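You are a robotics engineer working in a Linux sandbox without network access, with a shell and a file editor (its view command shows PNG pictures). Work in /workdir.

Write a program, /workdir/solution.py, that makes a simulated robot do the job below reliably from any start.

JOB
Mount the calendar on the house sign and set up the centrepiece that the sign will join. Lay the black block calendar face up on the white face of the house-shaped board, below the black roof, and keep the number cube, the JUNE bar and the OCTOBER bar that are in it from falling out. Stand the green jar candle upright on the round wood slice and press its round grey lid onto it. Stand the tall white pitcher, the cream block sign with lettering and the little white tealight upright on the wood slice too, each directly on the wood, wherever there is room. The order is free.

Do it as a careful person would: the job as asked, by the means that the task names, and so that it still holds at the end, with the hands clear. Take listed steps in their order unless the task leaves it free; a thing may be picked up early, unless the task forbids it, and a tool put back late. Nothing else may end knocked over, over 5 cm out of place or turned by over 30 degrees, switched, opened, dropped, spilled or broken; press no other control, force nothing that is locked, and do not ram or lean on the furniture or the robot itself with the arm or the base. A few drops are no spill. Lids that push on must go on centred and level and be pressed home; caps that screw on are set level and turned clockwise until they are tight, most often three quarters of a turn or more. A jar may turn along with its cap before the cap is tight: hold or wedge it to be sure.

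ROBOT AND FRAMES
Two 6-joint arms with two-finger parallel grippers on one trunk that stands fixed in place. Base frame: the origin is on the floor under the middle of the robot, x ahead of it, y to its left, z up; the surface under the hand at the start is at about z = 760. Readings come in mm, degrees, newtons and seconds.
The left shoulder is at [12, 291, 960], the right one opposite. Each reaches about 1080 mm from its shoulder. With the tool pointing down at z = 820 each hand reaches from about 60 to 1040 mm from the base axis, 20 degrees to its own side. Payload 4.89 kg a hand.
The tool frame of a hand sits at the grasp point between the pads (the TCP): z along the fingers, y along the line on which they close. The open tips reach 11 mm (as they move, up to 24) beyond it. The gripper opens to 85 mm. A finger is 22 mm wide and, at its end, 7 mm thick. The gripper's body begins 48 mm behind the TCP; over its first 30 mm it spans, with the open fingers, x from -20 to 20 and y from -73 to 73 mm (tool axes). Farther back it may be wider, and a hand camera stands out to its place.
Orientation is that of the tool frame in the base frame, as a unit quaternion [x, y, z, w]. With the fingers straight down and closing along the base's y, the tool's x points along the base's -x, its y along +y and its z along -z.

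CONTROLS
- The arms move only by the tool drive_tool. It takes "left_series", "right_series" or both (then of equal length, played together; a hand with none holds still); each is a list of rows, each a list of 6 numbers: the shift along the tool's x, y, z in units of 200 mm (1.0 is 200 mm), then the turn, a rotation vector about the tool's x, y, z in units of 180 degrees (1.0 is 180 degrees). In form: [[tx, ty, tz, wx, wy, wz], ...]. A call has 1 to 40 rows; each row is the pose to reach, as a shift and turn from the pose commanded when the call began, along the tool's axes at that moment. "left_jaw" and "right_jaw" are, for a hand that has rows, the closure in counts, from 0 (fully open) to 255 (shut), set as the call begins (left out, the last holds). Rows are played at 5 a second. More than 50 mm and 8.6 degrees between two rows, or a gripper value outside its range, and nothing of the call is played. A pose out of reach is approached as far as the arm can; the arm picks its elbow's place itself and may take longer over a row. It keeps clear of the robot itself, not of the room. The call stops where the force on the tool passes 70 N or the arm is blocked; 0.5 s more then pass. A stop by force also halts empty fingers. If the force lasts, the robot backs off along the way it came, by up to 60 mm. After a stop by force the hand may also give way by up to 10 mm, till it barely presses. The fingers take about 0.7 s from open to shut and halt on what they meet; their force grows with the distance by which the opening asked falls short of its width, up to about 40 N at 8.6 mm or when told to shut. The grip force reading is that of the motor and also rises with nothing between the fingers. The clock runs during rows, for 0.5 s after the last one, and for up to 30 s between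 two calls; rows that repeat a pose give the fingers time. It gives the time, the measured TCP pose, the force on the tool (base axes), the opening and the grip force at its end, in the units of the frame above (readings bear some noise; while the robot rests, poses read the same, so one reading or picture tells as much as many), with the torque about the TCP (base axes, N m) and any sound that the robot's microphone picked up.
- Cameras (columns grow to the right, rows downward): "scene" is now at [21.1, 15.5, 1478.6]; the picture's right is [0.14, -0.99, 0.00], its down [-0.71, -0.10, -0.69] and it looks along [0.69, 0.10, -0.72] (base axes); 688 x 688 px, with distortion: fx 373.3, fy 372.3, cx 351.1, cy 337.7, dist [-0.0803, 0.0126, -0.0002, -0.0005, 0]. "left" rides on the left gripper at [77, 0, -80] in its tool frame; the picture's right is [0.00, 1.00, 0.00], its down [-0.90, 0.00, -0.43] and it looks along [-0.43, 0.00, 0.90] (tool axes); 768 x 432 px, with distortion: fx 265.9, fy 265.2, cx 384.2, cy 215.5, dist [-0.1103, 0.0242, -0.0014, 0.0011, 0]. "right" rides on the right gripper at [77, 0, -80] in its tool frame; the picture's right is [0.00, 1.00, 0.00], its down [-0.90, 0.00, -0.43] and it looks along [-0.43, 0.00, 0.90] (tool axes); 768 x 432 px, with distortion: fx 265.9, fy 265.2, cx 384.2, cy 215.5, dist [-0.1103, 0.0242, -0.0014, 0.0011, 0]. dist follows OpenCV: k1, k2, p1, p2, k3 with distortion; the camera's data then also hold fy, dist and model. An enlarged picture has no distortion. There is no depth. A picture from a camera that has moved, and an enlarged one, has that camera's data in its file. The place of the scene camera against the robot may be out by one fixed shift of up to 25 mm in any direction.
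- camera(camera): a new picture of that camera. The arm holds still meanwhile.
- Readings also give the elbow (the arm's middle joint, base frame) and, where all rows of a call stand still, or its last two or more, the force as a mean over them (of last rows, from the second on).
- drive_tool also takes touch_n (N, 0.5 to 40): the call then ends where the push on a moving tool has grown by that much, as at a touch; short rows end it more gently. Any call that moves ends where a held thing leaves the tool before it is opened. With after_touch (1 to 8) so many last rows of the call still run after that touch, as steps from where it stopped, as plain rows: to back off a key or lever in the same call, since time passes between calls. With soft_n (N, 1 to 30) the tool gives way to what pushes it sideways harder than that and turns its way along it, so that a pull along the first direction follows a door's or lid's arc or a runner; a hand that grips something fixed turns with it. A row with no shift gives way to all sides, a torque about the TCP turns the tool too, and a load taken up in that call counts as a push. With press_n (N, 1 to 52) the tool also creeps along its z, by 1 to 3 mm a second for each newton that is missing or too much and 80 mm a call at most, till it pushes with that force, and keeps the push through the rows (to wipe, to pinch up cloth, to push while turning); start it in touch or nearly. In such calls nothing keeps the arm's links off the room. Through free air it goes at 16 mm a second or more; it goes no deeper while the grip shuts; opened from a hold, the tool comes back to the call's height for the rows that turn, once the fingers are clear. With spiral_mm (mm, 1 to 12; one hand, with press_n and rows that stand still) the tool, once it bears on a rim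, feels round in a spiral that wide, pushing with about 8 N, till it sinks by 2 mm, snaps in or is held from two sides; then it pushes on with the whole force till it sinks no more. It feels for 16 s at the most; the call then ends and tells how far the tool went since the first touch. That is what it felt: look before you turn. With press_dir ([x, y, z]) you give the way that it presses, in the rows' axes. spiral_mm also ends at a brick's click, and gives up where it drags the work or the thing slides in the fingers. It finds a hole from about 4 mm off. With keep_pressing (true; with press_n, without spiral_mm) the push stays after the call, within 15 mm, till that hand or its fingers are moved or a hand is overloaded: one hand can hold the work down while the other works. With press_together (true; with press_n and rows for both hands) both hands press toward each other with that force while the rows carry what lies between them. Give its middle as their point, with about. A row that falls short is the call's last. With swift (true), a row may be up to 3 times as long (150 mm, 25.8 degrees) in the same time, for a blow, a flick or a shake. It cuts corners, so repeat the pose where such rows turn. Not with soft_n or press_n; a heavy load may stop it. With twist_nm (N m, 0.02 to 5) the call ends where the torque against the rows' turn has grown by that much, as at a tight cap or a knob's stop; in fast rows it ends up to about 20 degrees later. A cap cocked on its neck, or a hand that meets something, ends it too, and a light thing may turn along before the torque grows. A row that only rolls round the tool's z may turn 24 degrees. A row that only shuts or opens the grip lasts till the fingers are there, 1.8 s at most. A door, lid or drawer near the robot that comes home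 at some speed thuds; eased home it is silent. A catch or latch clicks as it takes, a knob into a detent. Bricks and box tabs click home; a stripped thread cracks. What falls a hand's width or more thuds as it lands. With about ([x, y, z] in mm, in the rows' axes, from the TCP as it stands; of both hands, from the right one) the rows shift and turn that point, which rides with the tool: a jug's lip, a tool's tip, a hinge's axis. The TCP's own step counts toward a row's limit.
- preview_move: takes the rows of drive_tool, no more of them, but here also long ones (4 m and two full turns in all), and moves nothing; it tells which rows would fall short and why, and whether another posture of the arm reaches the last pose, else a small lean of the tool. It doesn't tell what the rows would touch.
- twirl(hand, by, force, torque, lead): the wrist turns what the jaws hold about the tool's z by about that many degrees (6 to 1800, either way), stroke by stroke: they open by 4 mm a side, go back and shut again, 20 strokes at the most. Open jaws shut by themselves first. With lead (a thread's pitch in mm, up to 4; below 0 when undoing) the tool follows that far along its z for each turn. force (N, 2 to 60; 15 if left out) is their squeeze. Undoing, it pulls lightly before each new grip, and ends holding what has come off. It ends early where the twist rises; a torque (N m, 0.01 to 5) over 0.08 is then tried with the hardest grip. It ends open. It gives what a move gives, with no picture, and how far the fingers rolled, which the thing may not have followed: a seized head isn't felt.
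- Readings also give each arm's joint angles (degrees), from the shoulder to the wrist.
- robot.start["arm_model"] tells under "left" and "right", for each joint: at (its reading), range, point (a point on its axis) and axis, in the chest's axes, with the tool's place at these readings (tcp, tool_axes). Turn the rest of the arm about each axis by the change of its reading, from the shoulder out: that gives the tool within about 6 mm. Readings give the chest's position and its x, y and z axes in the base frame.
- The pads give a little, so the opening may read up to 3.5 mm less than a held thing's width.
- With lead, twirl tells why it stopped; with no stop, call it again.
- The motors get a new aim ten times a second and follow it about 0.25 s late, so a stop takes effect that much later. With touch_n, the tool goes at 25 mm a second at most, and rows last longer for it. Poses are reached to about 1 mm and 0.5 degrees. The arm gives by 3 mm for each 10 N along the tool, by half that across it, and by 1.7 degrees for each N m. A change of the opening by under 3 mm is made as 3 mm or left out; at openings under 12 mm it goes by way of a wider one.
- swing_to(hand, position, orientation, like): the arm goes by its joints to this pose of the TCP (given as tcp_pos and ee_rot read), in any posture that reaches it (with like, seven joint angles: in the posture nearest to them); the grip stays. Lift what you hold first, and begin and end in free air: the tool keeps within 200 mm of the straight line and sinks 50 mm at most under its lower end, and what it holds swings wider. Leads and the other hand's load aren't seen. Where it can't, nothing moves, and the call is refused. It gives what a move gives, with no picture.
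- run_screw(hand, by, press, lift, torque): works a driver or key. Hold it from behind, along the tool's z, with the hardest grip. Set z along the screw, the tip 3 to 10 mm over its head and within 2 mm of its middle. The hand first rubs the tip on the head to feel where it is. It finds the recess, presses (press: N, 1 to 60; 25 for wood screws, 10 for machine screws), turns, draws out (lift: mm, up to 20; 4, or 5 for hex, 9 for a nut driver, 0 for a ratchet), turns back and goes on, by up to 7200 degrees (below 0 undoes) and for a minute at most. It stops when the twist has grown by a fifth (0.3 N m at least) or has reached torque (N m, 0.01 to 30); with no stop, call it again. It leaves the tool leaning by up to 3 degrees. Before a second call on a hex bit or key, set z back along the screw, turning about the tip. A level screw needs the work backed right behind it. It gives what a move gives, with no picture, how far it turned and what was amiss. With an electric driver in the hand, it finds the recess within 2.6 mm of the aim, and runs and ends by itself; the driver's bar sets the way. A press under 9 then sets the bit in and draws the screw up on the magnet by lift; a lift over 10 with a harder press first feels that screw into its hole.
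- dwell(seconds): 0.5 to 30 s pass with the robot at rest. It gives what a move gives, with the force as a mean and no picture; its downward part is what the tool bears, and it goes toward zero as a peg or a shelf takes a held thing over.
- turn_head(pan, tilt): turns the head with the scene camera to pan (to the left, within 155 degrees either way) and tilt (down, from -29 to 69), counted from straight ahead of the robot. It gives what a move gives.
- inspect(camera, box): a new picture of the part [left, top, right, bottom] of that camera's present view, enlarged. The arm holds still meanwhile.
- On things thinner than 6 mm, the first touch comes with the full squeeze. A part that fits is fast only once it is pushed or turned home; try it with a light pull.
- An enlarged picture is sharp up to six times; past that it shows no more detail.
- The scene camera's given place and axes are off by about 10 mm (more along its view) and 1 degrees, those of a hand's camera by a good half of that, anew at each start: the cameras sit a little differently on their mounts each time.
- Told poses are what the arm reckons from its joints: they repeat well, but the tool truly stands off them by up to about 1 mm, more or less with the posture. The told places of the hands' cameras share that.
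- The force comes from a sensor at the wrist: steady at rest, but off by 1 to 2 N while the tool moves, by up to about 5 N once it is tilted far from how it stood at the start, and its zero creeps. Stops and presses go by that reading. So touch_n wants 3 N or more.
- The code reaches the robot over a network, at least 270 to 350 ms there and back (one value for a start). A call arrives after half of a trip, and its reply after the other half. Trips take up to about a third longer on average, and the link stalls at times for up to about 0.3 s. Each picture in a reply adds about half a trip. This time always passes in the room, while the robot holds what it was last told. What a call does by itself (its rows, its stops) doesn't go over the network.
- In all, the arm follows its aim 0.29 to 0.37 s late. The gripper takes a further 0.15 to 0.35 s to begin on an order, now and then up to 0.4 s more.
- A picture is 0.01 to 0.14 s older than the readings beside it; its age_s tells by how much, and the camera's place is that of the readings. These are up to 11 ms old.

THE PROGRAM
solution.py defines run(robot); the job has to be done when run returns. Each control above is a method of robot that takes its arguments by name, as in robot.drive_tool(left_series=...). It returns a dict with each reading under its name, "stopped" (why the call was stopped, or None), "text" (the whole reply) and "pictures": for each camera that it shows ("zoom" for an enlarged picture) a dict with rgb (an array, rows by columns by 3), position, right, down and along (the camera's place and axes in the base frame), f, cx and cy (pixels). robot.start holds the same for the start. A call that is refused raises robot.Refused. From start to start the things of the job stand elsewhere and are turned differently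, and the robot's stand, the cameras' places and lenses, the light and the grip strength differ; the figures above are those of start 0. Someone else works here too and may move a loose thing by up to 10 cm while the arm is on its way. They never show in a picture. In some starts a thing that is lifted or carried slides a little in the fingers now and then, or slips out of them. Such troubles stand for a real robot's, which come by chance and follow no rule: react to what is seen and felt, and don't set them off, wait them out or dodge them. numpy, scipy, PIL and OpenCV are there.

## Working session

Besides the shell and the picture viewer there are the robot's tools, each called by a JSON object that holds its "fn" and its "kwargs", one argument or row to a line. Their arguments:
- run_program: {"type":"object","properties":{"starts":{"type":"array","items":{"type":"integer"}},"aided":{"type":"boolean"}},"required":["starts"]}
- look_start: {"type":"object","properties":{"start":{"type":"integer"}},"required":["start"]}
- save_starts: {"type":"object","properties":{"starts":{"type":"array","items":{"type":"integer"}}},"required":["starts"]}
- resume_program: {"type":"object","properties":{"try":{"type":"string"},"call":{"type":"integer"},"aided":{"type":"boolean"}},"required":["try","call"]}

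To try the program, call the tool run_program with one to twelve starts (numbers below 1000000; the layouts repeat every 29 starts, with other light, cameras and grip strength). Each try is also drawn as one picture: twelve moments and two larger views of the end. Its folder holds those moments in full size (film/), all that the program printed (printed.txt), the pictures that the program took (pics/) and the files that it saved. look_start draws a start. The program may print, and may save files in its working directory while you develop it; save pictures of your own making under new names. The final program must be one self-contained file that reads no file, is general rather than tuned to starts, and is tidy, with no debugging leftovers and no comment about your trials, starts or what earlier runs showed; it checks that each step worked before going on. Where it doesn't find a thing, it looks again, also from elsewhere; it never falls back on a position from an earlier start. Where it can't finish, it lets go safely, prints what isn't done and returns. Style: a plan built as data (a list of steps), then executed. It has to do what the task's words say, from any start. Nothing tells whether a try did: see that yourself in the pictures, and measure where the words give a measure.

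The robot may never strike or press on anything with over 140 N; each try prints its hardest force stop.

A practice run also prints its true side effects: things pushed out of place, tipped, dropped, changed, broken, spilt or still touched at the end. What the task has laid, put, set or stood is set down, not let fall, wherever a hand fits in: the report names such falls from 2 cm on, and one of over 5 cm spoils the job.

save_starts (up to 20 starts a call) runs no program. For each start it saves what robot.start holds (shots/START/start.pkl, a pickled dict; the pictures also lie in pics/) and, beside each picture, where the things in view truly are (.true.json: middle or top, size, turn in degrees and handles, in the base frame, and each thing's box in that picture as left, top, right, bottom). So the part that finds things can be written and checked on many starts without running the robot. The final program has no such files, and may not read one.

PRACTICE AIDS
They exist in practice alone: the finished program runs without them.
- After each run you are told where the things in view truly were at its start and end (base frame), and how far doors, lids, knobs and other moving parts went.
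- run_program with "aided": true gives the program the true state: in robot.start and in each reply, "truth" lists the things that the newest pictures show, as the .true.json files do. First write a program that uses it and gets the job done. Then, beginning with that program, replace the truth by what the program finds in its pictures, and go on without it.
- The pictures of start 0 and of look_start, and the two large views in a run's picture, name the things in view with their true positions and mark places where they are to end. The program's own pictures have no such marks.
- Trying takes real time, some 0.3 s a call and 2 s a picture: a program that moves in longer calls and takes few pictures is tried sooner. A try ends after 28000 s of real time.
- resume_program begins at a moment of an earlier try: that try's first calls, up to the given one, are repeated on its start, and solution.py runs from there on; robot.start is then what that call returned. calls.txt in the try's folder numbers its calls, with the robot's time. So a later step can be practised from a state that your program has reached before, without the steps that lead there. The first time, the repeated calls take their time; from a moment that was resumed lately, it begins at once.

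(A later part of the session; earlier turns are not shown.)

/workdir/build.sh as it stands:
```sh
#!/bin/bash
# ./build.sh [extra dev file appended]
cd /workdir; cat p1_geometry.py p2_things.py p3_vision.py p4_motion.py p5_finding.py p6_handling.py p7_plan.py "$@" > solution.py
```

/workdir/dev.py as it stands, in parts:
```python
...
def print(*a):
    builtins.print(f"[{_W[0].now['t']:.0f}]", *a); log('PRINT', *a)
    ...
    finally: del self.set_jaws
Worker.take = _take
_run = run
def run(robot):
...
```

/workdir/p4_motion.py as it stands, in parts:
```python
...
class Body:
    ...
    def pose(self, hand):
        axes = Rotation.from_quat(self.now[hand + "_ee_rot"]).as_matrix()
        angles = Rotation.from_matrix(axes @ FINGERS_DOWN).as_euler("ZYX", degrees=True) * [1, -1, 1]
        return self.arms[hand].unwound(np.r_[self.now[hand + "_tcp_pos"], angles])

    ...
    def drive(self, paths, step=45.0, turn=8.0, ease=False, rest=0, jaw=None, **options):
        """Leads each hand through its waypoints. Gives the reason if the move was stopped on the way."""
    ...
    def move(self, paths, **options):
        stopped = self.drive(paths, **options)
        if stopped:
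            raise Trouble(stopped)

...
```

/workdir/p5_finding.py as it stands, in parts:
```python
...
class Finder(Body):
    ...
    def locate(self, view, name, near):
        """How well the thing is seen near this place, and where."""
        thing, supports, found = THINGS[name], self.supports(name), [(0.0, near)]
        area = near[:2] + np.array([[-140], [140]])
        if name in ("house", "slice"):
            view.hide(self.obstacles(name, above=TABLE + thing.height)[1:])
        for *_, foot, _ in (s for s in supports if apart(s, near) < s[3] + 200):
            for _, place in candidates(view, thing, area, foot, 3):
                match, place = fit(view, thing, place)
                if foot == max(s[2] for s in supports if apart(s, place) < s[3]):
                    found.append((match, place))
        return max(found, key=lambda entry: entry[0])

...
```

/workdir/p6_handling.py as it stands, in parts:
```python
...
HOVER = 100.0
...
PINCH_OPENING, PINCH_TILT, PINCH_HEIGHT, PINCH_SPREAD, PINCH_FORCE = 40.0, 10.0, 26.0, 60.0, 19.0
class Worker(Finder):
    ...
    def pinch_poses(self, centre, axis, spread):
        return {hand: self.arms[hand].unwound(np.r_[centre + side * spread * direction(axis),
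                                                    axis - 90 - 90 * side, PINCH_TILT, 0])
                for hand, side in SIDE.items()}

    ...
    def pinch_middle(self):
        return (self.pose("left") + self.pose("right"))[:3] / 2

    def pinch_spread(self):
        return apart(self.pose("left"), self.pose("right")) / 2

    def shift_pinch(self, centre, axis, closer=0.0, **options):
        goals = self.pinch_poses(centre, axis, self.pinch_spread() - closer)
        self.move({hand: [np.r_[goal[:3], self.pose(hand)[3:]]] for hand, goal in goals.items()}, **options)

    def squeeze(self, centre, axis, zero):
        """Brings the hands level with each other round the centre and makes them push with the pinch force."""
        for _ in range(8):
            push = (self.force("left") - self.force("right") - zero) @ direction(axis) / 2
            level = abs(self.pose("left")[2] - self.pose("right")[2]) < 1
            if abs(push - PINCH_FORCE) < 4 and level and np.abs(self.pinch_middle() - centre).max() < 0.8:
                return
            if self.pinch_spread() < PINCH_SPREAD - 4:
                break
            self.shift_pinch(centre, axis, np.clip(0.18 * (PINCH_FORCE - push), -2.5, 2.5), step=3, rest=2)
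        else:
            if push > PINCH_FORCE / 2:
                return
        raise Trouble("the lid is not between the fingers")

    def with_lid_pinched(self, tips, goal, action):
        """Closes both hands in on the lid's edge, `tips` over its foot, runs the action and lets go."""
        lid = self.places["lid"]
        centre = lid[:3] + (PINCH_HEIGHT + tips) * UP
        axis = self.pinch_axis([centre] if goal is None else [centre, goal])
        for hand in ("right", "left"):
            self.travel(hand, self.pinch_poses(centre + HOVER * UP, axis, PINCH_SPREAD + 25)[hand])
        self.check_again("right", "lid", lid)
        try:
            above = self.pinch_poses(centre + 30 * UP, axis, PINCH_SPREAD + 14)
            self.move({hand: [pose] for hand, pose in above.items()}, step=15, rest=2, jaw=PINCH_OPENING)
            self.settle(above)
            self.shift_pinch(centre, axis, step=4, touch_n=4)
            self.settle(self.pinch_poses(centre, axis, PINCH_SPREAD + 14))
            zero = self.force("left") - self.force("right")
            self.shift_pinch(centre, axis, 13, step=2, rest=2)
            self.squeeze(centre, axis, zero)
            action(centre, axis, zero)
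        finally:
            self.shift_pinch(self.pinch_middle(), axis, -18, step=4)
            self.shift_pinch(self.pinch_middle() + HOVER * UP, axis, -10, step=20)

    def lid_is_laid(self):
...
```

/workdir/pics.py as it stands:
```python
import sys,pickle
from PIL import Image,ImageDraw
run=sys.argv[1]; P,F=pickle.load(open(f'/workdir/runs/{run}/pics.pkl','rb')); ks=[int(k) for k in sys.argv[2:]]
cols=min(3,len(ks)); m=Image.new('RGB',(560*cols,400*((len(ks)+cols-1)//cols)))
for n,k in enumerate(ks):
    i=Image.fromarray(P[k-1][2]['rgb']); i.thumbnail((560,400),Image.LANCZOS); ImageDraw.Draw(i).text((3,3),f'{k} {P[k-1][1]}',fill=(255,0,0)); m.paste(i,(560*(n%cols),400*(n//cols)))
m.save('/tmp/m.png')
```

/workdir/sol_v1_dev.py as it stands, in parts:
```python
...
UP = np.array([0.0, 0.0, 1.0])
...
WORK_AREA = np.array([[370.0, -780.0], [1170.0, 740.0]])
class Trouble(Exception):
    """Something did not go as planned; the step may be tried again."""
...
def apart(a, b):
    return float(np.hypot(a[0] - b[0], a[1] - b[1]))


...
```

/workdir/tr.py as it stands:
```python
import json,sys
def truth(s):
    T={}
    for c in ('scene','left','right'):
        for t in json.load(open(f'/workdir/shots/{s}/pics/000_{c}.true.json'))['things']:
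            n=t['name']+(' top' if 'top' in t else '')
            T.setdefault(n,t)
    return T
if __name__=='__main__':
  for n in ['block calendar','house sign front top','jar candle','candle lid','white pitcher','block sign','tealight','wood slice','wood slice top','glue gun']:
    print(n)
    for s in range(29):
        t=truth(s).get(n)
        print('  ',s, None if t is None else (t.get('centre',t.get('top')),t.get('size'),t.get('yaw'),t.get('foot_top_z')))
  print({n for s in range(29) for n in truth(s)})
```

{"fn": "run_program", "kwargs": {
  "starts": [118,127,135,105]
}}

```text
start 118: the program ran to its end; ended at 572 s after 268 calls; force stops 0; side effects: none; picture: runs/019_start118/film.png
truly, at the start (base frame, mm): block calendar middle [970.0, 178.0, 777.0], turned -118.0 degrees; house sign front top [965.0, -37.0, 765.0], turned -102.0 degrees; jar candle middle [625.0, -225.0, 804.0], turned 92.0 degrees; wood slice top [620.0, 70.0, 785.0], turned -90.0 degrees; white pitcher middle [636.0, 427.0, 890.0], turned -13.0 degrees; block sign middle [643.0, -545.0, 797.0], turned -33.0 degrees; tealight middle [726.0, -164.0, 768.0], turned -133.0 degrees; wood slice middle [623.0, 70.0, 772.0], turned -90.0 degrees; candle lid middle [510.0, -190.0, 767.0], turned -90.0 degrees; wood offcut middle [769.0, 191.0, 764.0], turned -105.0 degrees; wood offcut middle [795.0, 243.0, 764.0], turned -50.0 degrees
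truly, at the end (base frame, mm): block calendar middle [968.0, -37.0, 782.0], turned -102.0 degrees; house sign front top [965.0, -37.0, 765.0], turned -102.0 degrees; jar candle middle [656.0, -5.0, 829.0], turned 93.0 degrees; wood slice top [620.0, 70.0, 785.0], turned -90.0 degrees; white pitcher middle [662.0, 158.0, 915.0], turned -28.0 degrees; block sign middle [539.0, 90.0, 822.0], turned 90.0 degrees; tealight middle [556.0, -18.0, 793.0], turned -133.0 degrees
truly, parts that move: loaded glue stick slides from 0 (shut) to 126 (open) mm: 0 at the start, 0 to 0 on the way, 0 at the end; glue gun trigger turns from 0 (shut) to 17 (open) degrees: -0 at the start, -0 to -0 on the way, -0 at the end; feed carriage slides from 0 (shut) to 5 (open) mm: -0 at the start, -0 to -0 on the way, -0 at the end; top left trim cabinet drawer slides from 0 (shut) to 125 (open) mm: 0 at the start, 0 to 0 on the way, 0 at the end; outlet switch turns from -9 (shut) to 9 (open) degrees: 9 at the start, 9 to 9 on the way, 9 at the end
[347] stand the jar candle on the wood slice: the fingers closed to 0 mm, not on the jar
[572] All done.

start 127: the program ran to its end; ended at 598 s after 275 calls; force stops 0; side effects: none; picture: runs/019_start127/film.png
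truly, at the start (base frame, mm): block calendar middle [907.0, 130.0, 777.0], turned 164.0 degrees; house sign front top [965.0, -87.0, 765.0], turned -102.0 degrees; jar candle middle [659.0, -272.0, 804.0], turned 22.0 degrees; wood slice top [620.0, 20.0, 785.0], turned -90.0 degrees; white pitcher middle [649.0, 330.0, 890.0], turned -179.0 degrees; block sign middle [571.0, -423.0, 797.0], turned 25.0 degrees; tealight middle [782.0, -197.0, 768.0], turned 34.0 degrees; wood slice middle [623.0, 20.0, 772.0], turned -90.0 degrees; wood offcut middle [769.0, 141.0, 764.0], turned -105.0 degrees; wood offcut middle [795.0, 193.0, 764.0], turned -50.0 degrees; candle lid middle [510.0, -240.0, 767.0], turned -90.0 degrees; blank plaque middle [785.0, 330.0, 766.0], turned -86.0 degrees
truly, at the end (base frame, mm): block calendar middle [968.0, -88.0, 782.0], turned -102.0 degrees; house sign front top [965.0, -87.0, 765.0], turned -102.0 degrees; jar candle middle [657.0, -53.0, 829.0], turned 22.0 degrees; wood slice top [620.0, 20.0, 785.0], turned -90.0 degrees; white pitcher middle [639.0, 79.0, 915.0], turned 137.0 degrees; block sign middle [539.0, 42.0, 822.0], turned 90.0 degrees; tealight middle [555.0, -68.0, 793.0], turned 33.0 degrees
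truly, parts that move: loaded glue stick slides from 0 (shut) to 126 (open) mm: 0 at the start, 0 to 0 on the way, 0 at the end; glue gun trigger turns from 0 (shut) to 17 (open) degrees: -0 at the start, -0 to -0 on the way, -0 at the end; feed carriage slides from 0 (shut) to 5 (open) mm: -0 at the start, -0 to -0 on the way, -0 at the end; outlet switch turns from -9 (shut) to 9 (open) degrees: 9 at the start, 9 to 9 on the way, 9 at the end
[598] All done.

start 135: the program ran to its end; ended at 585 s after 272 calls; force stops 0; side effects: none; picture: runs/019_start135/film.png
truly, at the start (base frame, mm): block calendar middle [921.0, 76.0, 777.0], turned 79.0 degrees; house sign front top [965.0, -137.0, 765.0], turned -102.0 degrees; jar candle middle [650.0, -290.0, 804.0], turned -90.0 degrees; wood slice top [620.0, -30.0, 785.0], turned -90.0 degrees; white pitcher middle [581.0, 382.0, 890.0], turned 75.0 degrees; block sign middle [487.0, -390.0, 797.0], turned -16.0 degrees; tealight middle [826.0, -193.0, 768.0], turned 102.0 degrees; candle lid middle [510.0, -290.0, 767.0], turned -90.0 degrees; wood slice middle [623.0, -30.0, 772.0], turned -90.0 degrees; wood offcut middle [769.0, 91.0, 764.0], turned -105.0 degrees
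truly, at the end (base frame, mm): block calendar middle [967.0, -137.0, 782.0], turned -103.0 degrees; house sign front top [965.0, -137.0, 765.0], turned -102.0 degrees; jar candle middle [653.0, -101.0, 829.0], turned -89.0 degrees; wood slice top [620.0, -30.0, 785.0], turned -90.0 degrees; white pitcher middle [637.0, 49.0, 915.0], turned 61.0 degrees; block sign middle [537.0, -7.0, 822.0], turned 90.0 degrees; tealight middle [555.0, -116.0, 793.0], turned 102.0 degrees
truly, parts that move: loaded glue stick slides from 0 (shut) to 126 (open) mm: 0 at the start, 0 to 0 on the way, 0 at the end; glue gun trigger turns from 0 (shut) to 17 (open) degrees: -0 at the start, -0 to -0 on the way, -0 at the end; feed carriage slides from 0 (shut) to 5 (open) mm: -0 at the start, -0 to -0 on the way, -0 at the end
[450] lay the lid on the jar: stopped in row 4 (right hand): the held thing left the tool; the commanded pose is now the measured one
[585] All done.

start 105: the program ran to its end; ended at 553 s after 264 calls; force stops 0; side effects: none; picture: runs/019_start105/film.png
truly, at the start (base frame, mm): block calendar middle [943.0, 53.0, 777.0], turned 35.0 degrees; house sign front top [915.0, -137.0, 765.0], turned -102.0 degrees; jar candle middle [583.0, -359.0, 804.0], turned 87.0 degrees; wood slice top [570.0, -30.0, 785.0], turned -90.0 degrees; white pitcher middle [547.0, 337.0, 890.0], turned -96.0 degrees; block sign middle [576.0, -585.0, 797.0], turned -124.0 degrees; tealight middle [772.0, -241.0, 768.0], turned -27.0 degrees; wood offcut middle [719.0, 92.0, 764.0], turned -105.0 degrees; wood offcut middle [745.0, 143.0, 764.0], turned -50.0 degrees; wood slice middle [573.0, -30.0, 772.0], turned -90.0 degrees; blank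 plaque middle [735.0, 280.0, 766.0], turned -86.0 degrees; candle lid middle [460.0, -290.0, 767.0], turned -90.0 degrees; foam brush middle [866.0, 295.0, 766.0], turned 82.0 degrees; glue gun cord middle [735.0, -609.0, 768.0]; month bar middle [819.0, -118.0, 765.0], turned 87.0 degrees; glue gun trigger middle [816.0, -428.0, 776.0], turned to -0.0 degrees (shut 0.0, open 17.0)
truly, at the end (base frame, mm): block calendar middle [920.0, -138.0, 782.0], turned -102.0 degrees; house sign front top [915.0, -137.0, 765.0], turned -102.0 degrees; jar candle middle [606.0, -104.0, 829.0], turned 88.0 degrees; wood slice top [570.0, -30.0, 785.0], turned -90.0 degrees; white pitcher middle [627.0, 44.0, 915.0], turned -103.0 degrees; block sign middle [489.0, -7.0, 822.0], turned 90.0 degrees; tealight middle [506.0, -118.0, 793.0], turned -27.0 degrees
truly, parts that move: glue gun trigger turns from 0 (shut) to 17 (open) degrees: -0 at the start, -0 to -0 on the way, -0 at the end; loaded glue stick slides from 0 (shut) to 126 (open) mm: 0 at the start, 0 to 0 on the way, 0 at the end; feed carriage slides from 0 (shut) to 5 (open) mm: -0 at the start, -0 to -0 on the way, -0 at the end; outlet switch turns from -9 (shut) to 9 (open) degrees: 9 at the start, 9 to 9 on the way, 9 at the end
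[232] stand the block sign on the wood slice: stopped in row 12 (right hand): the held thing left the tool; the commanded pose is now the measured one
[421] lay the lid on the jar: stopped in row 5 (right hand): the held thing left the tool; the commanded pose is now the measured one
[553] All done.
```

```bash
cd /workdir; for s in 118 127 135 105; do echo == $s; grep -E "locate|check|atgrip|PRINT" runs/019_start$s/log.txt | sed -E 's/near.*//' | awk '{ $1=""; print }' | sed -E 's/^ *#?[0-9.]* *#[0-9]+\] //; s/ +/ /g' | grep -E "check|atgrip|PRINT| 0\.[0-6]" | cut -c1-90; done
```

```text
== 118
locate pitcher pic 18 0.49 [964.6 853.4 760. 135.1]
locate pitcher pic 19 0.37 [960.2 761. 760. 84. ]
locate pitcher pic 20 0.29 [841.2 838.7 760. 349.9]
check calendar pic 31 0.73 [-0.5 0.2 0. -0.2]
atgrip calendar pic 32 0.52 [-0.3 0.4 0. -0.7]
check calendar pic 35 0.76 [-0.5 0.1 0. -0.2]
atgrip calendar pic 36 0.36 [-0.4 0.6 0. 0.1]
locate calendar pic 38 0.58 [966.8 -37.1 765. 257. ]
check sign pic 41 0.91 [-0.2 0.2 0. 0. ]
atgrip sign pic 42 0.71 [-0.4 0.6 0. 0.2]
check tealight pic 47 0.89 [ 0.2 -0.7 0. 0. ]
atgrip tealight pic 48 0.84 [-0.6 -0.8 0. 0. ]
check jar pic 53 0.89 [-0.3 0.3 0. 0. ]
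atgrip jar pic 54 0.00 [-1.4 0. 0. 0. ]
PRINT stand the jar candle on the wood slice: the fingers closed to 0 mm, not on the jar
check jar pic 58 0.83 [-0.6 -0. 0. 0. ]
atgrip jar pic 59 0.83 [-1. -0.3 0. 0. ]
check lid pic 64 0.78 [-0.2 -0.4 0. 0. ]
check pitcher pic 71 0.62 [2.2 1.8 0. 2.5]
atgrip pitcher pic 72 0.50 [3. 1.2 0. 2.2]
locate calendar pic 76 0.58 [966.9 -37.1 765. 256.9]
PRINT All done.
== 127
check pitcher pic 29 0.62 [ 1.8 3.3 0. -2.7]
atgrip pitcher pic 30 0.54 [3.6 4.7 0. 0.7]
check calendar pic 33 0.82 [ 0.1 -0.8 0. 0.1]
atgrip calendar pic 34 0.60 [ 0.4 -1. 0. 0.5]
check calendar pic 37 0.80 [-0.9 -0.8 0. -0. ]
atgrip calendar pic 38 0.45 [-0.7 -1.2 0. 0.2]
check sign pic 43 0.97 [0.4 0.1 0. 0.1]
atgrip sign pic 44 0.55 [0.4 0.1 0. 0.1]
check tealight pic 49 0.95 [ 0.2 -0.5 0. 0. ]
atgrip tealight pic 50 0.88 [-0.1 -0.6 0. 0. ]
check jar pic 55 0.99 [ 0.1 -0.5 0. 0. ]
atgrip jar pic 56 0.92 [-0.2 -0.5 0. 0. ]
check lid pic 61 0.74 [-0.1 -0. 0. 0. ]
check pitcher pic 68 0.63 [ 3. 2.9 0. -1.4]
atgrip pitcher pic 69 0.53 [ 4.7 3.1 0. -3.3]
PRINT All done.
== 135
locate calendar pic 28 0.66 [920.9 76.2 760. 78.2]
check pitcher pic 29 0.59 [4.8 1.9 0. 2.1]
atgrip pitcher pic 30 0.42 [ 0.7 0.2 0. -0.5]
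check calendar pic 33 0.63 [ 1.7 -0.5 0. 0.2]
atgrip calendar pic 34 0.21 [ 2.7 -0.5 0. -0.4]
check calendar pic 37 0.72 [ 1. -0.1 0. 0.1]
atgrip calendar pic 38 0.38 [ 1.3 -0.1 0. 1.5]
locate calendar pic 40 0.64 [ 966.4 -135.5 765. 256.4]
check sign pic 43 0.96 [0.1 0.2 0. 0.1]
atgrip sign pic 44 0.65 [0.2 0.2 0. 0. ]
check tealight pic 49 0.90 [-0.1 -0.8 0. 0. ]
atgrip tealight pic 50 0.90 [-0. -0.6 0. 0. ]
check jar pic 55 0.99 [-0.5 0.1 0. 0. ]
atgrip jar pic 56 0.93 [-0.9 -0.5 0. 0. ]
check lid pic 61 0.73 [-0.1 -0.9 0. 0. ]
PRINT lay the lid on the jar: stopped in row 4 (right hand): the held thing left the tool;
check pitcher pic 68 0.62 [4.1 1.9 0. 0.6]
atgrip pitcher pic 69 0.34 [5. 1.7 0. 1. ]
PRINT All done.
== 105
locate calendar pic 21 0.66 [943.2 53.4 760. 34.9]
locate calendar pic 28 0.67 [942.9 53.5 760. 34.7]
check calendar pic 29 0.74 [-0.3 -0.9 0. -0.1]
atgrip calendar pic 30 0.66 [-0.5 -1.4 0. 0.3]
check calendar pic 33 0.84 [ 0.2 -0.5 0. 0.1]
atgrip calendar pic 34 0.57 [-0.2 -0.9 0. -0. ]
check sign pic 39 0.97 [ 0.1 -0.4 0. 0.1]
atgrip sign pic 40 0.86 [-0.4 -0.7 0. -0. ]
PRINT stand the block sign on the wood slice: stopped in row 12 (right hand): the held thi
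check sign pic 44 0.96 [0.2 0.2 0. 0. ]
atgrip sign pic 45 0.75 [-0.2 0.6 0. -0. ]
check tealight pic 50 0.92 [ 0.6 -1.2 0. 0. ]
atgrip tealight pic 51 0.87 [ 0.3 -0.6 0. 0. ]
check jar pic 56 0.99 [-0.3 0.2 0. 0. ]
atgrip jar pic 57 0.86 [-0.8 -0.1 0. 0. ]
check lid pic 62 0.67 [ 0.4 -1. 0. 0. ]
PRINT lay the lid on the jar: stopped in row 5 (right hand): the held thing left the tool;
check pitcher pic 69 0.61 [ 3.3 -2.8 0. 2.1]
atgrip pitcher pic 70 0.53 [ 1.4 -4.1 0. 2. ]
PRINT All done.
```

View /workdir/runs/019_start105/film.png

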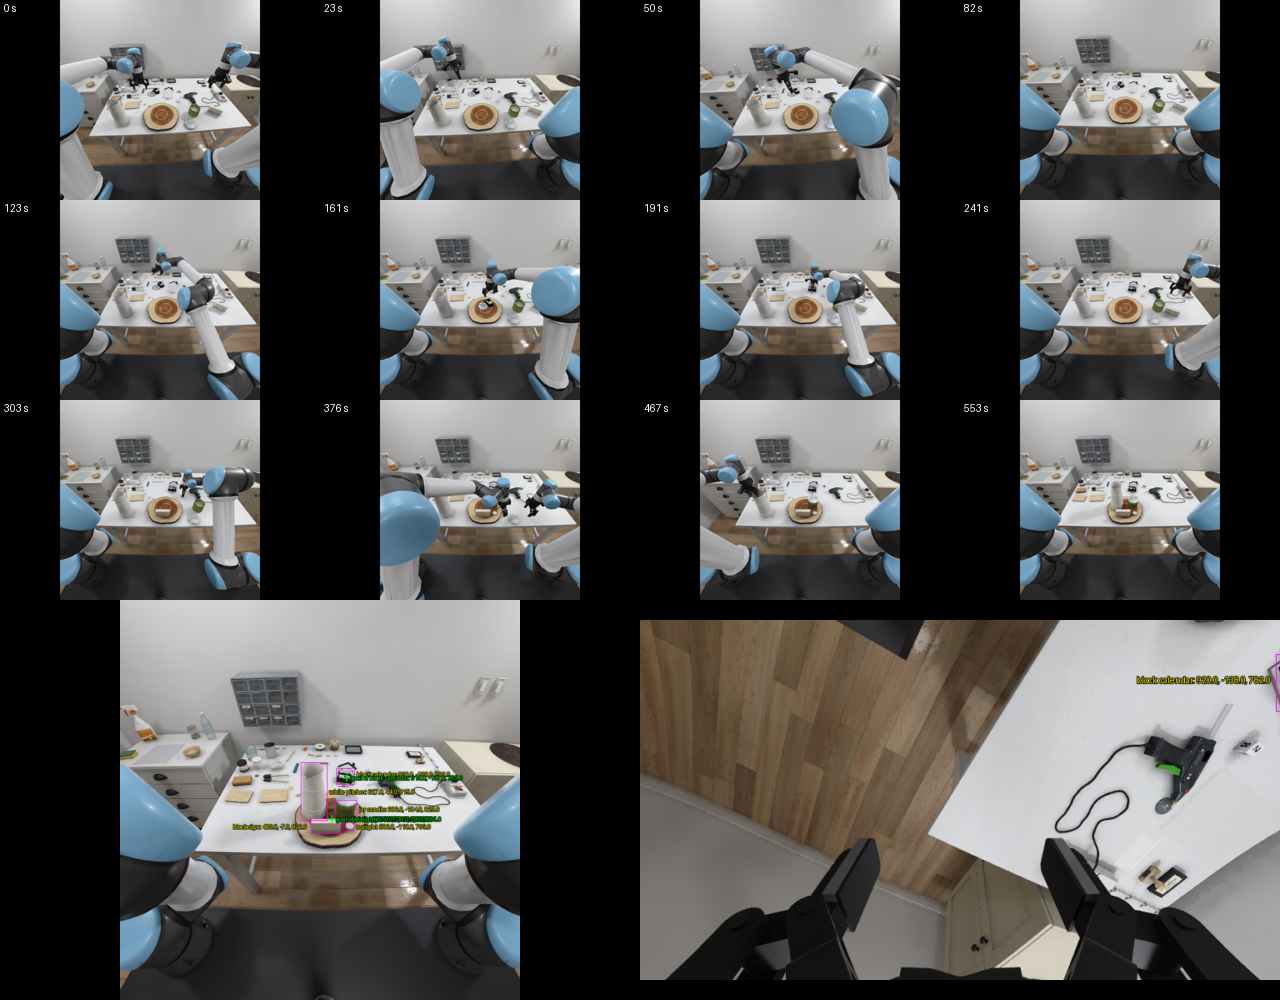

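```bash
cd /workdir && grep -n -A46 "check lid" runs/019_start105/log.txt | cut -c1-260 | sed -E 's/ +/ /g'
```

```text
168:[ 377.5 #179] check lid pic 62 0.67 [ 0.4 -1. 0. 0. ]
169-[ 380.2 #180] drive 7 {'left_jaw': 135, 'right_jaw': 135} l [ 461.1 -216.2 815.8 -89.8 10. 0.1] F[ 0.3 -0.1 -0.3] w39.9 r [ 460.6 -363.7 816.2 89.9 10.3 0.1] F[-0.2 0.5 0.2] w40.3 
170-[ 382.8 #181] drive 8 {'touch_n': 4} l [ 460.3 -215.6 785.9 -89.8 10. 0.1] F[ 0.2 -0.5 -0.1] w39.9 r [ 461.3 -363.8 785.7 89.9 10.3 0.1] F[-1.2 -0.1 0. ] w40.3 
171-[ 385.5 #182] drive 9 {} l [ 460.2 -228.6 786.6 -89.8 10. 0.1] F[ 0.1 -0.1 -0.2] w39.9 r [ 460.8 -350.7 785.9 89.9 10.3 0.1] F[-0.3 -0.2 -0.6] w40.3 
172-[ 387.0 #183] drive 3 {} l [ 461.6 -229.2 785.7 -89.9 9.8 0.1] F[-0.8 4.3 0.5] w40.3 r [ 460.9 -349.6 786.1 89.9 10. -0.1] F[ 0.4 -5. -0.5] w40.3 
173-[ 388.5 #184] drive 3 {} l [ 461.3 -230.3 785. -90. 9.4 -0.2] F[-1.4 11.9 0.1] w40.9 r [ 461.3 -349.4 786.7 89.9 9.7 -0.1] F[ 0.9 -12.1 -0.5] w40.9 
174-[ 390.1 #185] drive 3 {} l [ 460.8 -230.2 785.1 -89.9 9.2 -0.1] F[-0.5 15.2 -0.6] w40.9 r [ 461.1 -349. 786.2 90. 9.6 0. ] F[ 0. -15.7 -0.6] w40.9 
175-[ 391.6 #186] drive 3 {} l [ 461. -230.1 786.4 -89.9 9.2 -0.1] F[-1.2 15.5 -0.9] w40.9 r [ 461.3 -349. 785.9 89.9 9.5 -0.1] F[ 0.6 -16.1 -0.1] w41.2 
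176-[ 393.3 #187] drive 4 {} l [ 460.2 -230. 800.3 -90. 9.2 -0.1] F[-1.4 14.8 -1.8] w41.2 r [ 460.4 -348.6 800.9 89.9 9.5 -0.1] F[ 0.4 -15.6 -1. ] w41.2 
177-[ 397.0 #188] drive 14 {} l [ 461.2 -231. 912.8 -90. 9.4 -0.2] F[-2.1 11.7 -1. ] w41.2 r [ 461.2 -349.7 911.4 89.8 9.7 -0.1] F[ 2.1 -12.6 -1.1] w41.2 
178-[ 398.6 #189] drive 3 {} l [ 461.1 -230.4 912.4 -90.1 9.2 -0.1] F[-2. 14.6 -1. ] w41.2 r [ 461.1 -348.9 912.1 89.7 9.5 -0.1] F[ 1.9 -16.1 -1.1] w41.2 
179-[ 402.5 #190] drive 15 {} l [ 532.6 -137.4 910.1 -90. 9.3 -0.1] F[-1.8 13.7 -2.1] w41.2 r [ 532.5 -255.5 913.5 89.8 9.6 0. ] F[ 1.6 -14.4 0. ] w41.6 
180-[ 404.0 #191] drive 3 {} l [ 533.5 -137.5 911.6 -90. 9.2 -0.1] F[-1.3 15.6 -1. ] w41.2 r [ 533.5 -255.6 911.8 89.7 9.5 -0.1] F[ 0.4 -16.5 -0.4] w41.6 
181-[ 407.9 #192] drive 15 {} l [606.5 -44.6 911.2 -89.9 9.2 -0.1] F[-1.6 14.5 -0.6] w41.6 r [ 606.3 -162.5 912.3 89.7 9.7 0.1] F[ 0.6 -15.3 -0.8] w41.6 
182-[ 409.5 #193] drive 3 {} l [606.7 -44.7 912.2 -89.9 9.1 -0.2] F[-1.7 16.7 -0.4] w41.6 r [ 606.3 -162.4 912.1 89.7 9.5 0.1] F[ 0.9 -17.3 -0.5] w41.6 
183-[ 411.4 #194] drive 5 {} l [606.5 -44.2 904. -89.8 9.1 -0. ] F[-0.5 16.6 0. ] w41.6 r [ 606.6 -162.1 904. 89.8 9.3 0.1] F[ 0.2 -17.2 -0.4] w41.6 
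184-[ 412.9 #195] drive 3 {} l [606.2 -45.2 901.9 -89.8 9.1 -0. ] F[-1.2 17.2 -0.7] w41.6 r [ 606.3 -163.2 901.7 89.8 9.3 0.1] F[ 0.8 -17. -0.7] w41.6 
185-[ 414.4 #196] drive 3 {} l [605.9 -44.1 900.2 -89.8 9. -0.1] F[-1.2 16.5 -0.4] w41.6 r [ 605.7 -162.1 900.4 89.8 9.3 0.1] F[ 0.9 -17. -0.7] w41.6 
186-[ 416.0 #197] drive 3 {} l [606.4 -45.2 897.9 -89.8 9. -0.1] F[-1.2 17. -0.1] w41.6 r [ 606.5 -163.2 898.3 89.8 9.3 0.1] F[ 1.1 -16.9 -1. ] w41.6 
187-[ 417.5 #198] drive 3 {} l [606.2 -44.8 896.1 -89.8 9. -0.1] F[-0.4 17.7 -0.2] w41.6 r [ 606. -162.4 896.2 89.8 9.3 0.1] F[ 0.8 -19.4 -0.5] w41.9 
188-[ 419.0 #199] drive 3 {} l [606.7 -44.8 894.6 -89.8 9.1 -0. ] F[-1.7 17. 0.5] w41.6 r [ 606.7 -162.3 895.1 89.8 9.4 0. ] F[ -0.2 -20. 4.1] w41.9 
189-[ 420.6 #200] drive 5 {} l [605.9 -35.9 894.3 -89.7 10.1 -0. ] F[ 0.1 -1. -0.9] w39.9 r [ 606. -171.7 893.1 89.8 10.3 0.1] F[-0.3 -0.3 0.3] w40.3 stopped in row 5 (right hand): the held thing left the tool; the commanded pose is now the mea
190-[ 420.6 #200] PRINT lay the lid on the jar: stopped in row 5 (right hand): the held thing left the tool; the commanded pose is now the measured one
191-[ 426.7 #201] drive 26 {'left_jaw': 0} l [ 329.6 620.1 1179.5 60. -0. -0.3] F[-0.1 -1.3 -0.4] w85.1 
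192-[ 431.3 #202] drive 18 {'right_jaw': 0} r [ 669.3 -83.5 1055.6 17.6 -7. -0.2] F[-0.3 1. 0.7] w85.1 
193-[ 431.3 #203] locate lid pic 63 0.99 [ 606. -103.2 870. 0. ] near [ 606.3 -103.7 870. 0. ]
194-[ 432.9 #204] drive 1 {'right_jaw': 0} r [ 669.5 -82.3 1055.4 18.2 -6.8 0.3] F[-0.9 0.6 0.4] w85.1 
195-[ 432.9 #205] locate lid pic 64 0.99 [ 606.4 -103.1 870. 0. ] near [ 606. -103.2 870. 0. ]
196-[ 434.5 #206] drive 1 {'right_jaw': 0} r [ 670.3 -82.4 1055.3 17.7 -7.4 -0.1] F[-0.3 -0.1 0.5] w85.1 
197-[ 434.5 #207] locate lid pic 65 0.99 [ 606.3 -103.1 870. 0. ] near [ 606.4 -103.1 870. 0. ]
198-[ 436.2 #208] drive 1 {'right_jaw': 0} r [ 669.2 -82.2 1055.5 17.6 -6.9 -0.2] F[-0.5 0.1 0. ] w85.1 
199-[ 436.2 #209] locate lid pic 66 0.99 [ 606.1 -103.1 870. 0. ] near [ 606.3 -103.1 870. 0. ]
200-[ 438.2 #210] drive 3 {'right_jaw': 0} r [ 606.5 -103.9 966.9 18.1 -0.1 0.4] F[-0.2 0.3 0.1] w85.1 
201-[ 440.9 #211] drive 9 {'right_jaw': 255} r [ 606.5 -102.8 920.3 18.1 0.1 0.2] F[-0.6 0.2 0.4] w0.0 
202-[ 443.4 #212] drive 9 {'touch_n': 4} r [ 606.8 -102.7 908.6 17.6 0.1 -0.2] F[-1. 0.2 0.7] w0.0 stopped in row 8 (right hand): the force on the tool changed by as much as was asked; the commanded pose now lies on the row's line, as far along a
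203-[ 445.9 #213] drive 8 {'press_n': 35} r [ 606.8 -102.6 907. 17.6 0.2 -0.3] F[-7.4 -2.5 35.4] w0.0 heard: snap
204-[ 448.0 #214] drive 6 {} r [ 606.2 -103.8 992.5 17.9 -0.1 -0.1] F[ 0.2 -0.1 -0.6] w0.0 
205-[ 449.9 #215] drive 4 {'right_jaw': 0} r [ 629.9 0.3 1108.1 25.5 -6.8 0.1] F[-0.9 0.9 0.5] w84.8 
206-[ 449.9 #216] locate slice pic 67 0.94 [571.1 -28.3 760. 269.7] near [571. -28.5 760. 269.8]
207-[ 454.8 #217] drive 16 {'right_jaw': 0} r [ 330.7 -620.2 1182. -60.1 -0.1 -0.1] F[-1.1 0.4 0.1] w84.8 
208-[ 457.5 #218] drive 9 {'left_jaw': 0} l [ 593.2 345.8 1190.8 6.3 -7.1 0.3] F[-0.7 0.1 -0.7] w85.1 
209-[ 457.5 #219] locate pitcher pic 68 0.82 [528.2 338.8 760. 263.2] near [527.3 338.4 760. 264.3]
210-[ 457.5 #219] TRANSFER pitcher left [ 533.5 383.5 1005. -6.8 0. -6. ] -> [ 617.7 85.1 1030. -15. 0. -6. ] w 7 z 45
211-[ 460.0 #220] drive 4 {'left_jaw': 0} l [ 534.9 393.7 1105. -6.5 0.2 -6.1] F[-0.2 -0.5 -0.5] w85.1 
212-[ 460.0 #221] check pitcher pic 69 0.61 [ 3.3 -2.8 0. 2.1]
213-[ 462.8 #222] drive 7 {'left_jaw': 135} l [ 534.2 388.7 1059.6 -7.1 0. -6.2] F[ 0.3 -0.3 -0.1] w39.9 
214-[ 466.5 #223] drive 14 {'touch_n': 4} l [ 534. 383.9 1004.6 -6.7 -0.1 -5.9] F[ 0.2 -0.5 0.1] w39.9 
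```

```bash
cd /workdir && grep -B8 -A8 "PRINT stand the block" runs/019_start105/log.txt | cut -c1-260 | sed -E 's/ +/ /g'; grep -E "TRANSFER" runs/019_start1{27,35}/log.txt | sed -E 's/ +/ /g' | cut -c18-; python pics.py 019_start118 18 19 54 36 38 72
```

```text
[ 215.6 #101] drive 6 {'right_jaw': 117} r [ 577.4 -585.2 873.1 55.3 0.3 -0. ] F[-0.3 0.1 -0.2] w46.5 
[ 219.3 #102] drive 14 {'touch_n': 4} r [ 576.7 -585.2 818.7 55.7 -0.3 0.2] F[-0.3 0.6 0.4] w46.5 
[ 219.3 #103] atgrip sign pic 40 0.86 [-0.4 -0.7 0. -0. ]
[ 222.3 #104] drive 5 {'right_jaw': 255} r [ 576.6 -585.2 818.6 55.7 -0.3 0.2] F[-0.5 0.7 0.2] w24.8 
[ 224.4 #105] drive 6 {} r [ 577. -584.1 863.5 55.7 -0.3 0.2] F[-0.4 0.4 -1.3] w24.8 
[ 227.5 #106] drive 40 {} r [ 480. -422.7 863.4 65.6 -0.2 -0.5] F[-0.4 0. -0.1] w0.0 stopped in row 12 (right hand): the held thing left the tool; the commanded pose is now the measured one
[ 230.1 #107] drive 5 {'right_jaw': 117} r [ 480.1 -422.3 863.2 65.6 -0.1 -0.4] F[-0.2 0. 0.3] w45.9 
[ 232.2 #108] drive 6 {} r [ 478.9 -422. 963. 65.6 -0.1 -0.4] F[-0.5 -0.1 -0.3] w45.9 
[ 232.2 #108] PRINT stand the block sign on the wood slice: stopped in row 12 (right hand): the held thing left the tool; the commanded pose is now the measured one
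[ 236.2 #109] drive 11 {'right_jaw': 0} r [ 631.4 0. 1108.8 25.6 -6.9 -0.2] F[-0.6 -0.1 -0.8] w84.8 
[ 236.2 #110] locate slice pic 41 0.93 [571.1 -28.5 760. 269.7] near [570.8 -28.4 760. 269.7]
[ 240.8 #111] drive 11 {'right_jaw': 0} r [ 541.1 -442.8 1005.8 -18.9 -6.9 -0.3] F[-0.5 0.2 0.1] w84.8 
[ 240.8 #112] locate sign pic 42 0.94 [ 516. -473.9 760. 62.5] near [ 480. -422.7 760. 65.6]
[ 242.7 #113] drive 2 {'right_jaw': 0} r [ 576.9 -500.8 1006.2 -23.7 -7.3 0.3] F[-0.4 0.7 -0.1] w84.8 
[ 242.7 #114] locate sign pic 43 0.97 [ 516.1 -474. 760. 62.5] near [ 516. -473.9 760. 62.5]
[ 242.7 #114] TRANSFER sign right [ 516.1 -474. 818.6 -117.5 0. 0. ] -> [489.1 -6.5 843.6 90. 0. 0. ] w 25 z 45
[ 246.9 #115] drive 13 {'right_jaw': 0} r [ 516.9 -474.4 919. -117.6 -0. 0.4] F[0.3 0.3 0.6] w84.8 
/log.txt:[ 147.5 #63] TRANSFER pitcher left [ 605.3 348.6 1005. 91. 0. -6. ] -> [ 605.3 438.6 1005. 91. 0. -6. ] w 7 z 45
/log.txt:[ 189.0 #80] TRANSFER calendar left [921.3 175.3 789.6 -17.2 0. 0. ] -> [672.7 64.9 814.6 -15. 0. 0. ] w 51 z 45
/log.txt:[ 222.8 #97] TRANSFER calendar right [671.1 66.3 816.2 -15.7 10. 0. ] -> [923. -78.3 796.2 77.3 10. 0. ] w 51 z 45
/log.txt:[ 279.4 #120] TRANSFER sign right [ 570.9 -423.7 818.6 25.3 0. 0. ] -> [538.7 42.4 843.6 90. 0. 0. ] w 25 z 45
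/log.txt:[ 322.4 #140] TRANSFER tealight right [ 782.4 -197. 786.5 75. 0. 0. ] -> [555.3 -67.6 811.5 75. 0. 0. ] w 38 z 45
/log.txt:[ 362.5 #160] TRANSFER jar right [ 659.1 -320.4 849.4 -0. 0. 0. ] -> [655.6 -99.4 874.4 -0. 0. 0. ] w 5 z 45
/log.txt:[ 502.0 #230] TRANSFER pitcher left [ 604.1 438.8 1005. 89.1 0. -6. ] -> [ 623.8 122.3 1030. 45. 0. -6. ] w 7 z 45
/log.txt:[ 143.5 #63] TRANSFER pitcher left [ 586.8 333.5 1005. -14.5 0. 6. ] -> [ 631.8 411.4 1005. -14.5 0. 6. ] w 7 z 45
/log.txt:[ 193.3 #83] TRANSFER calendar left [964.4 66.8 786.1 -11.9 20. 0. ] -> [702.9 -41.2 811.1 -15. 20. 0. ] w 76 z 45
/log.txt:[ 232.3 #100] TRANSFER calendar right [ 705.3 -39.2 816.2 -104.7 10. 0. ] -> [ 921.8 -128.4 796.2 77.2 10. 0. ] w 51 z 45
/log.txt:[ 282.6 #121] TRANSFER sign right [ 486.4 -389.7 818.6 -15.7 0. 0. ] -> [537.7 -6.8 843.6 90. 0. 0. ] w 25 z 45
/log.txt:[ 322.4 #141] TRANSFER tealight right [ 825.3 -193.2 786.5 75. 0. 0. ] -> [ 554.6 -117.1 811.5 75. 0. 0. ] w 38 z 45
/log.txt:[ 359.4 #161] TRANSFER jar right [ 649.7 -337.7 849.4 -0. 0. 0. ] -> [ 654.7 -148.8 874.4 -0. 0. 0. ] w 5 z 45
/log.txt:[ 487.2 #227] TRANSFER pitcher left [ 633.3 407.1 1005. -11.5 0. 6. ] -> [ 632.6 2.2 1030. -30. 0. 6. ] w 7 z 45
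```

View /tmp/m.png

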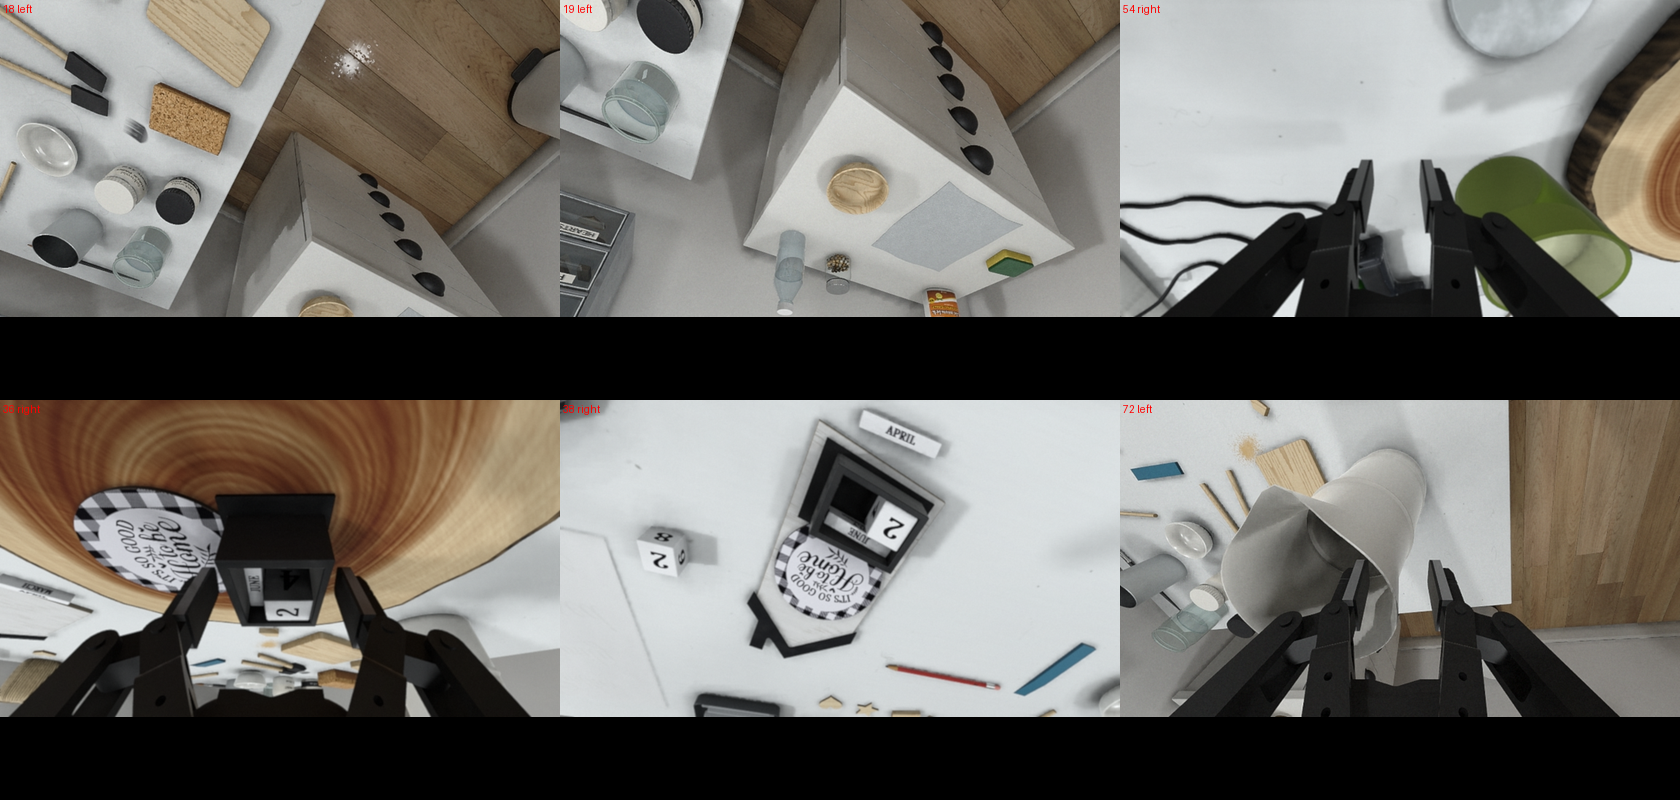

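```bash
cd /workdir && python - <<'EOF'
def sub(f,a,b,n=1):
    p=open(f).read(); assert p.count(a)>=1,(f,a); open(f,'w').write(p.replace(a,b))
sub('p6_handling.py',"""            if abs(push - PINCH_FORCE) < 4 and level and np.abs(self.pinch_middle() - centre).max() < 0.8:
                return
            if self.pinch_spread() < PINCH_SPREAD - 4:
                break
            self.shift_pinch(centre, axis, np.clip(0.18 * (PINCH_FORCE - push), -2.5, 2.5), step=3, rest=2)
        else:
            if push > PINCH_FORCE / 2:
                return
        raise Trouble("the lid is not between the fingers")
""","""            centred = np.abs(self.pinch_middle() - centre).max() < 0.8
            if (abs(push - PINCH_FORCE) < 4 and level and centred) or self.pinch_spread() < PINCH_SPREAD - 4:
                break
            self.shift_pinch(centre, axis, np.clip(0.18 * (PINCH_FORCE - push), -2.5, 2.5), step=3, rest=2)
        if push < PINCH_FORCE / 2 or not -4 < self.pinch_spread() - PINCH_SPREAD < 1.5:
            raise Trouble("the lid is not between the fingers")
""")
sub('p6_handling.py',"""            self.shift_pinch(self.pinch_middle(), axis, -18, step=4)
            self.shift_pinch(self.pinch_middle() + HOVER * UP, axis, -10, step=20)
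""","""            self.drive(self.pinch_paths(self.pinch_middle(), axis, -14), step=3, jaw=PINCH_OPENING + 8)
            self.shift_pinch(self.pinch_middle() + HOVER * UP, axis, -14, step=15)
""")
sub('p6_handling.py',"""    def shift_pinch(self, centre, axis, closer=0.0, **options):
        goals = self.pinch_poses(centre, axis, self.pinch_spread() - closer)
        self.move({hand: [np.r_[goal[:3], self.pose(hand)[3:]]] for hand, goal in goals.items()}, **options)
""","""    def pinch_paths(self, centre, axis, closer):
        goals = self.pinch_poses(centre, axis, self.pinch_spread() - closer)
        return {hand: [np.r_[goal[:3], self.pose(hand)[3:]]] for hand, goal in goals.items()}

    def shift_pinch(self, centre, axis, closer=0.0, **options):
        self.move(self.pinch_paths(centre, axis, closer), **options)
""")
sub('p5_finding.py',"""                if foot == max(s[2] for s in supports if apart(s, place) < s[3]):
""","""                within = ((WORK_AREA[0] < place[:2]) & (place[:2] < WORK_AREA[1])).all()
                if within and foot == max(s[2] for s in supports if apart(s, place) < s[3]):
""")
p=open('dev.py').read().replace("Worker.take = _take\n","")
open('dev.py','w').write(p)
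EOF
./build.sh dev.py && python -c "import solution"; python - <<'EOF'
import sys; sys.path.insert(0,'/workdir')
from tr import truth
import numpy as np, collections
d=collections.defaultdict(list)
for s in range(29):
    T=truth(s)
    T=T if isinstance(T,list) else list(T.values())
    for t in T: d[t['name']].append(t.get('centre',t.get('top')))
for n,v in d.items():
    v=np.array(v); print(n,len(v),v.min(0).round(),v.max(0).round())
EOF
```

```text
block calendar 29 [840.  42. 777.] [1016.  184.  777.]
house sign front 29 [ 915. -137.  765.] [1015.  -37.  765.]
jar candle 29 [ 579. -461.  804.] [ 700. -190.  804.]
wood slice 56 [570. -30. 772.] [673.  70. 785.]
white pitcher 29 [466. 270. 890.] [659. 549. 890.]
block sign 29 [ 452. -613.  797.] [ 684. -287.  797.]
tealight 29 [ 521. -420.  768.] [935. -18. 768.]
glue gun trigger 20 [ 815. -428.  776.] [ 915. -328.  776.]
glue gun 18 [ 813. -439.  776.] [ 913. -339.  776.]
candle lid 28 [ 460. -290.  767.] [ 560. -190.  767.]
loaded glue stick 16 [ 834. -312.  776.] [ 884. -211.  776.]
glue gun cord 18 [ 735. -609.  768.] [ 835. -509.  768.]
wood offcut 26 [719.  91. 764.] [819. 192. 764.]
drip tile 5 [ 909. -502.  762.] [ 960. -402.  762.]
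blank plaque 15 [735. 280. 766.] [835. 380. 766.]
low digit cube 2 [893.  12. 777.] [976. 155. 777.]
month bar 1 [ 819. -118.  765.] [ 819. -118.  765.]
outlet switch 2 [ 766. -746.  798.] [ 766. -695.  798.]
rough plaque 1 [730. 580. 766.] [730. 580. 766.]
```

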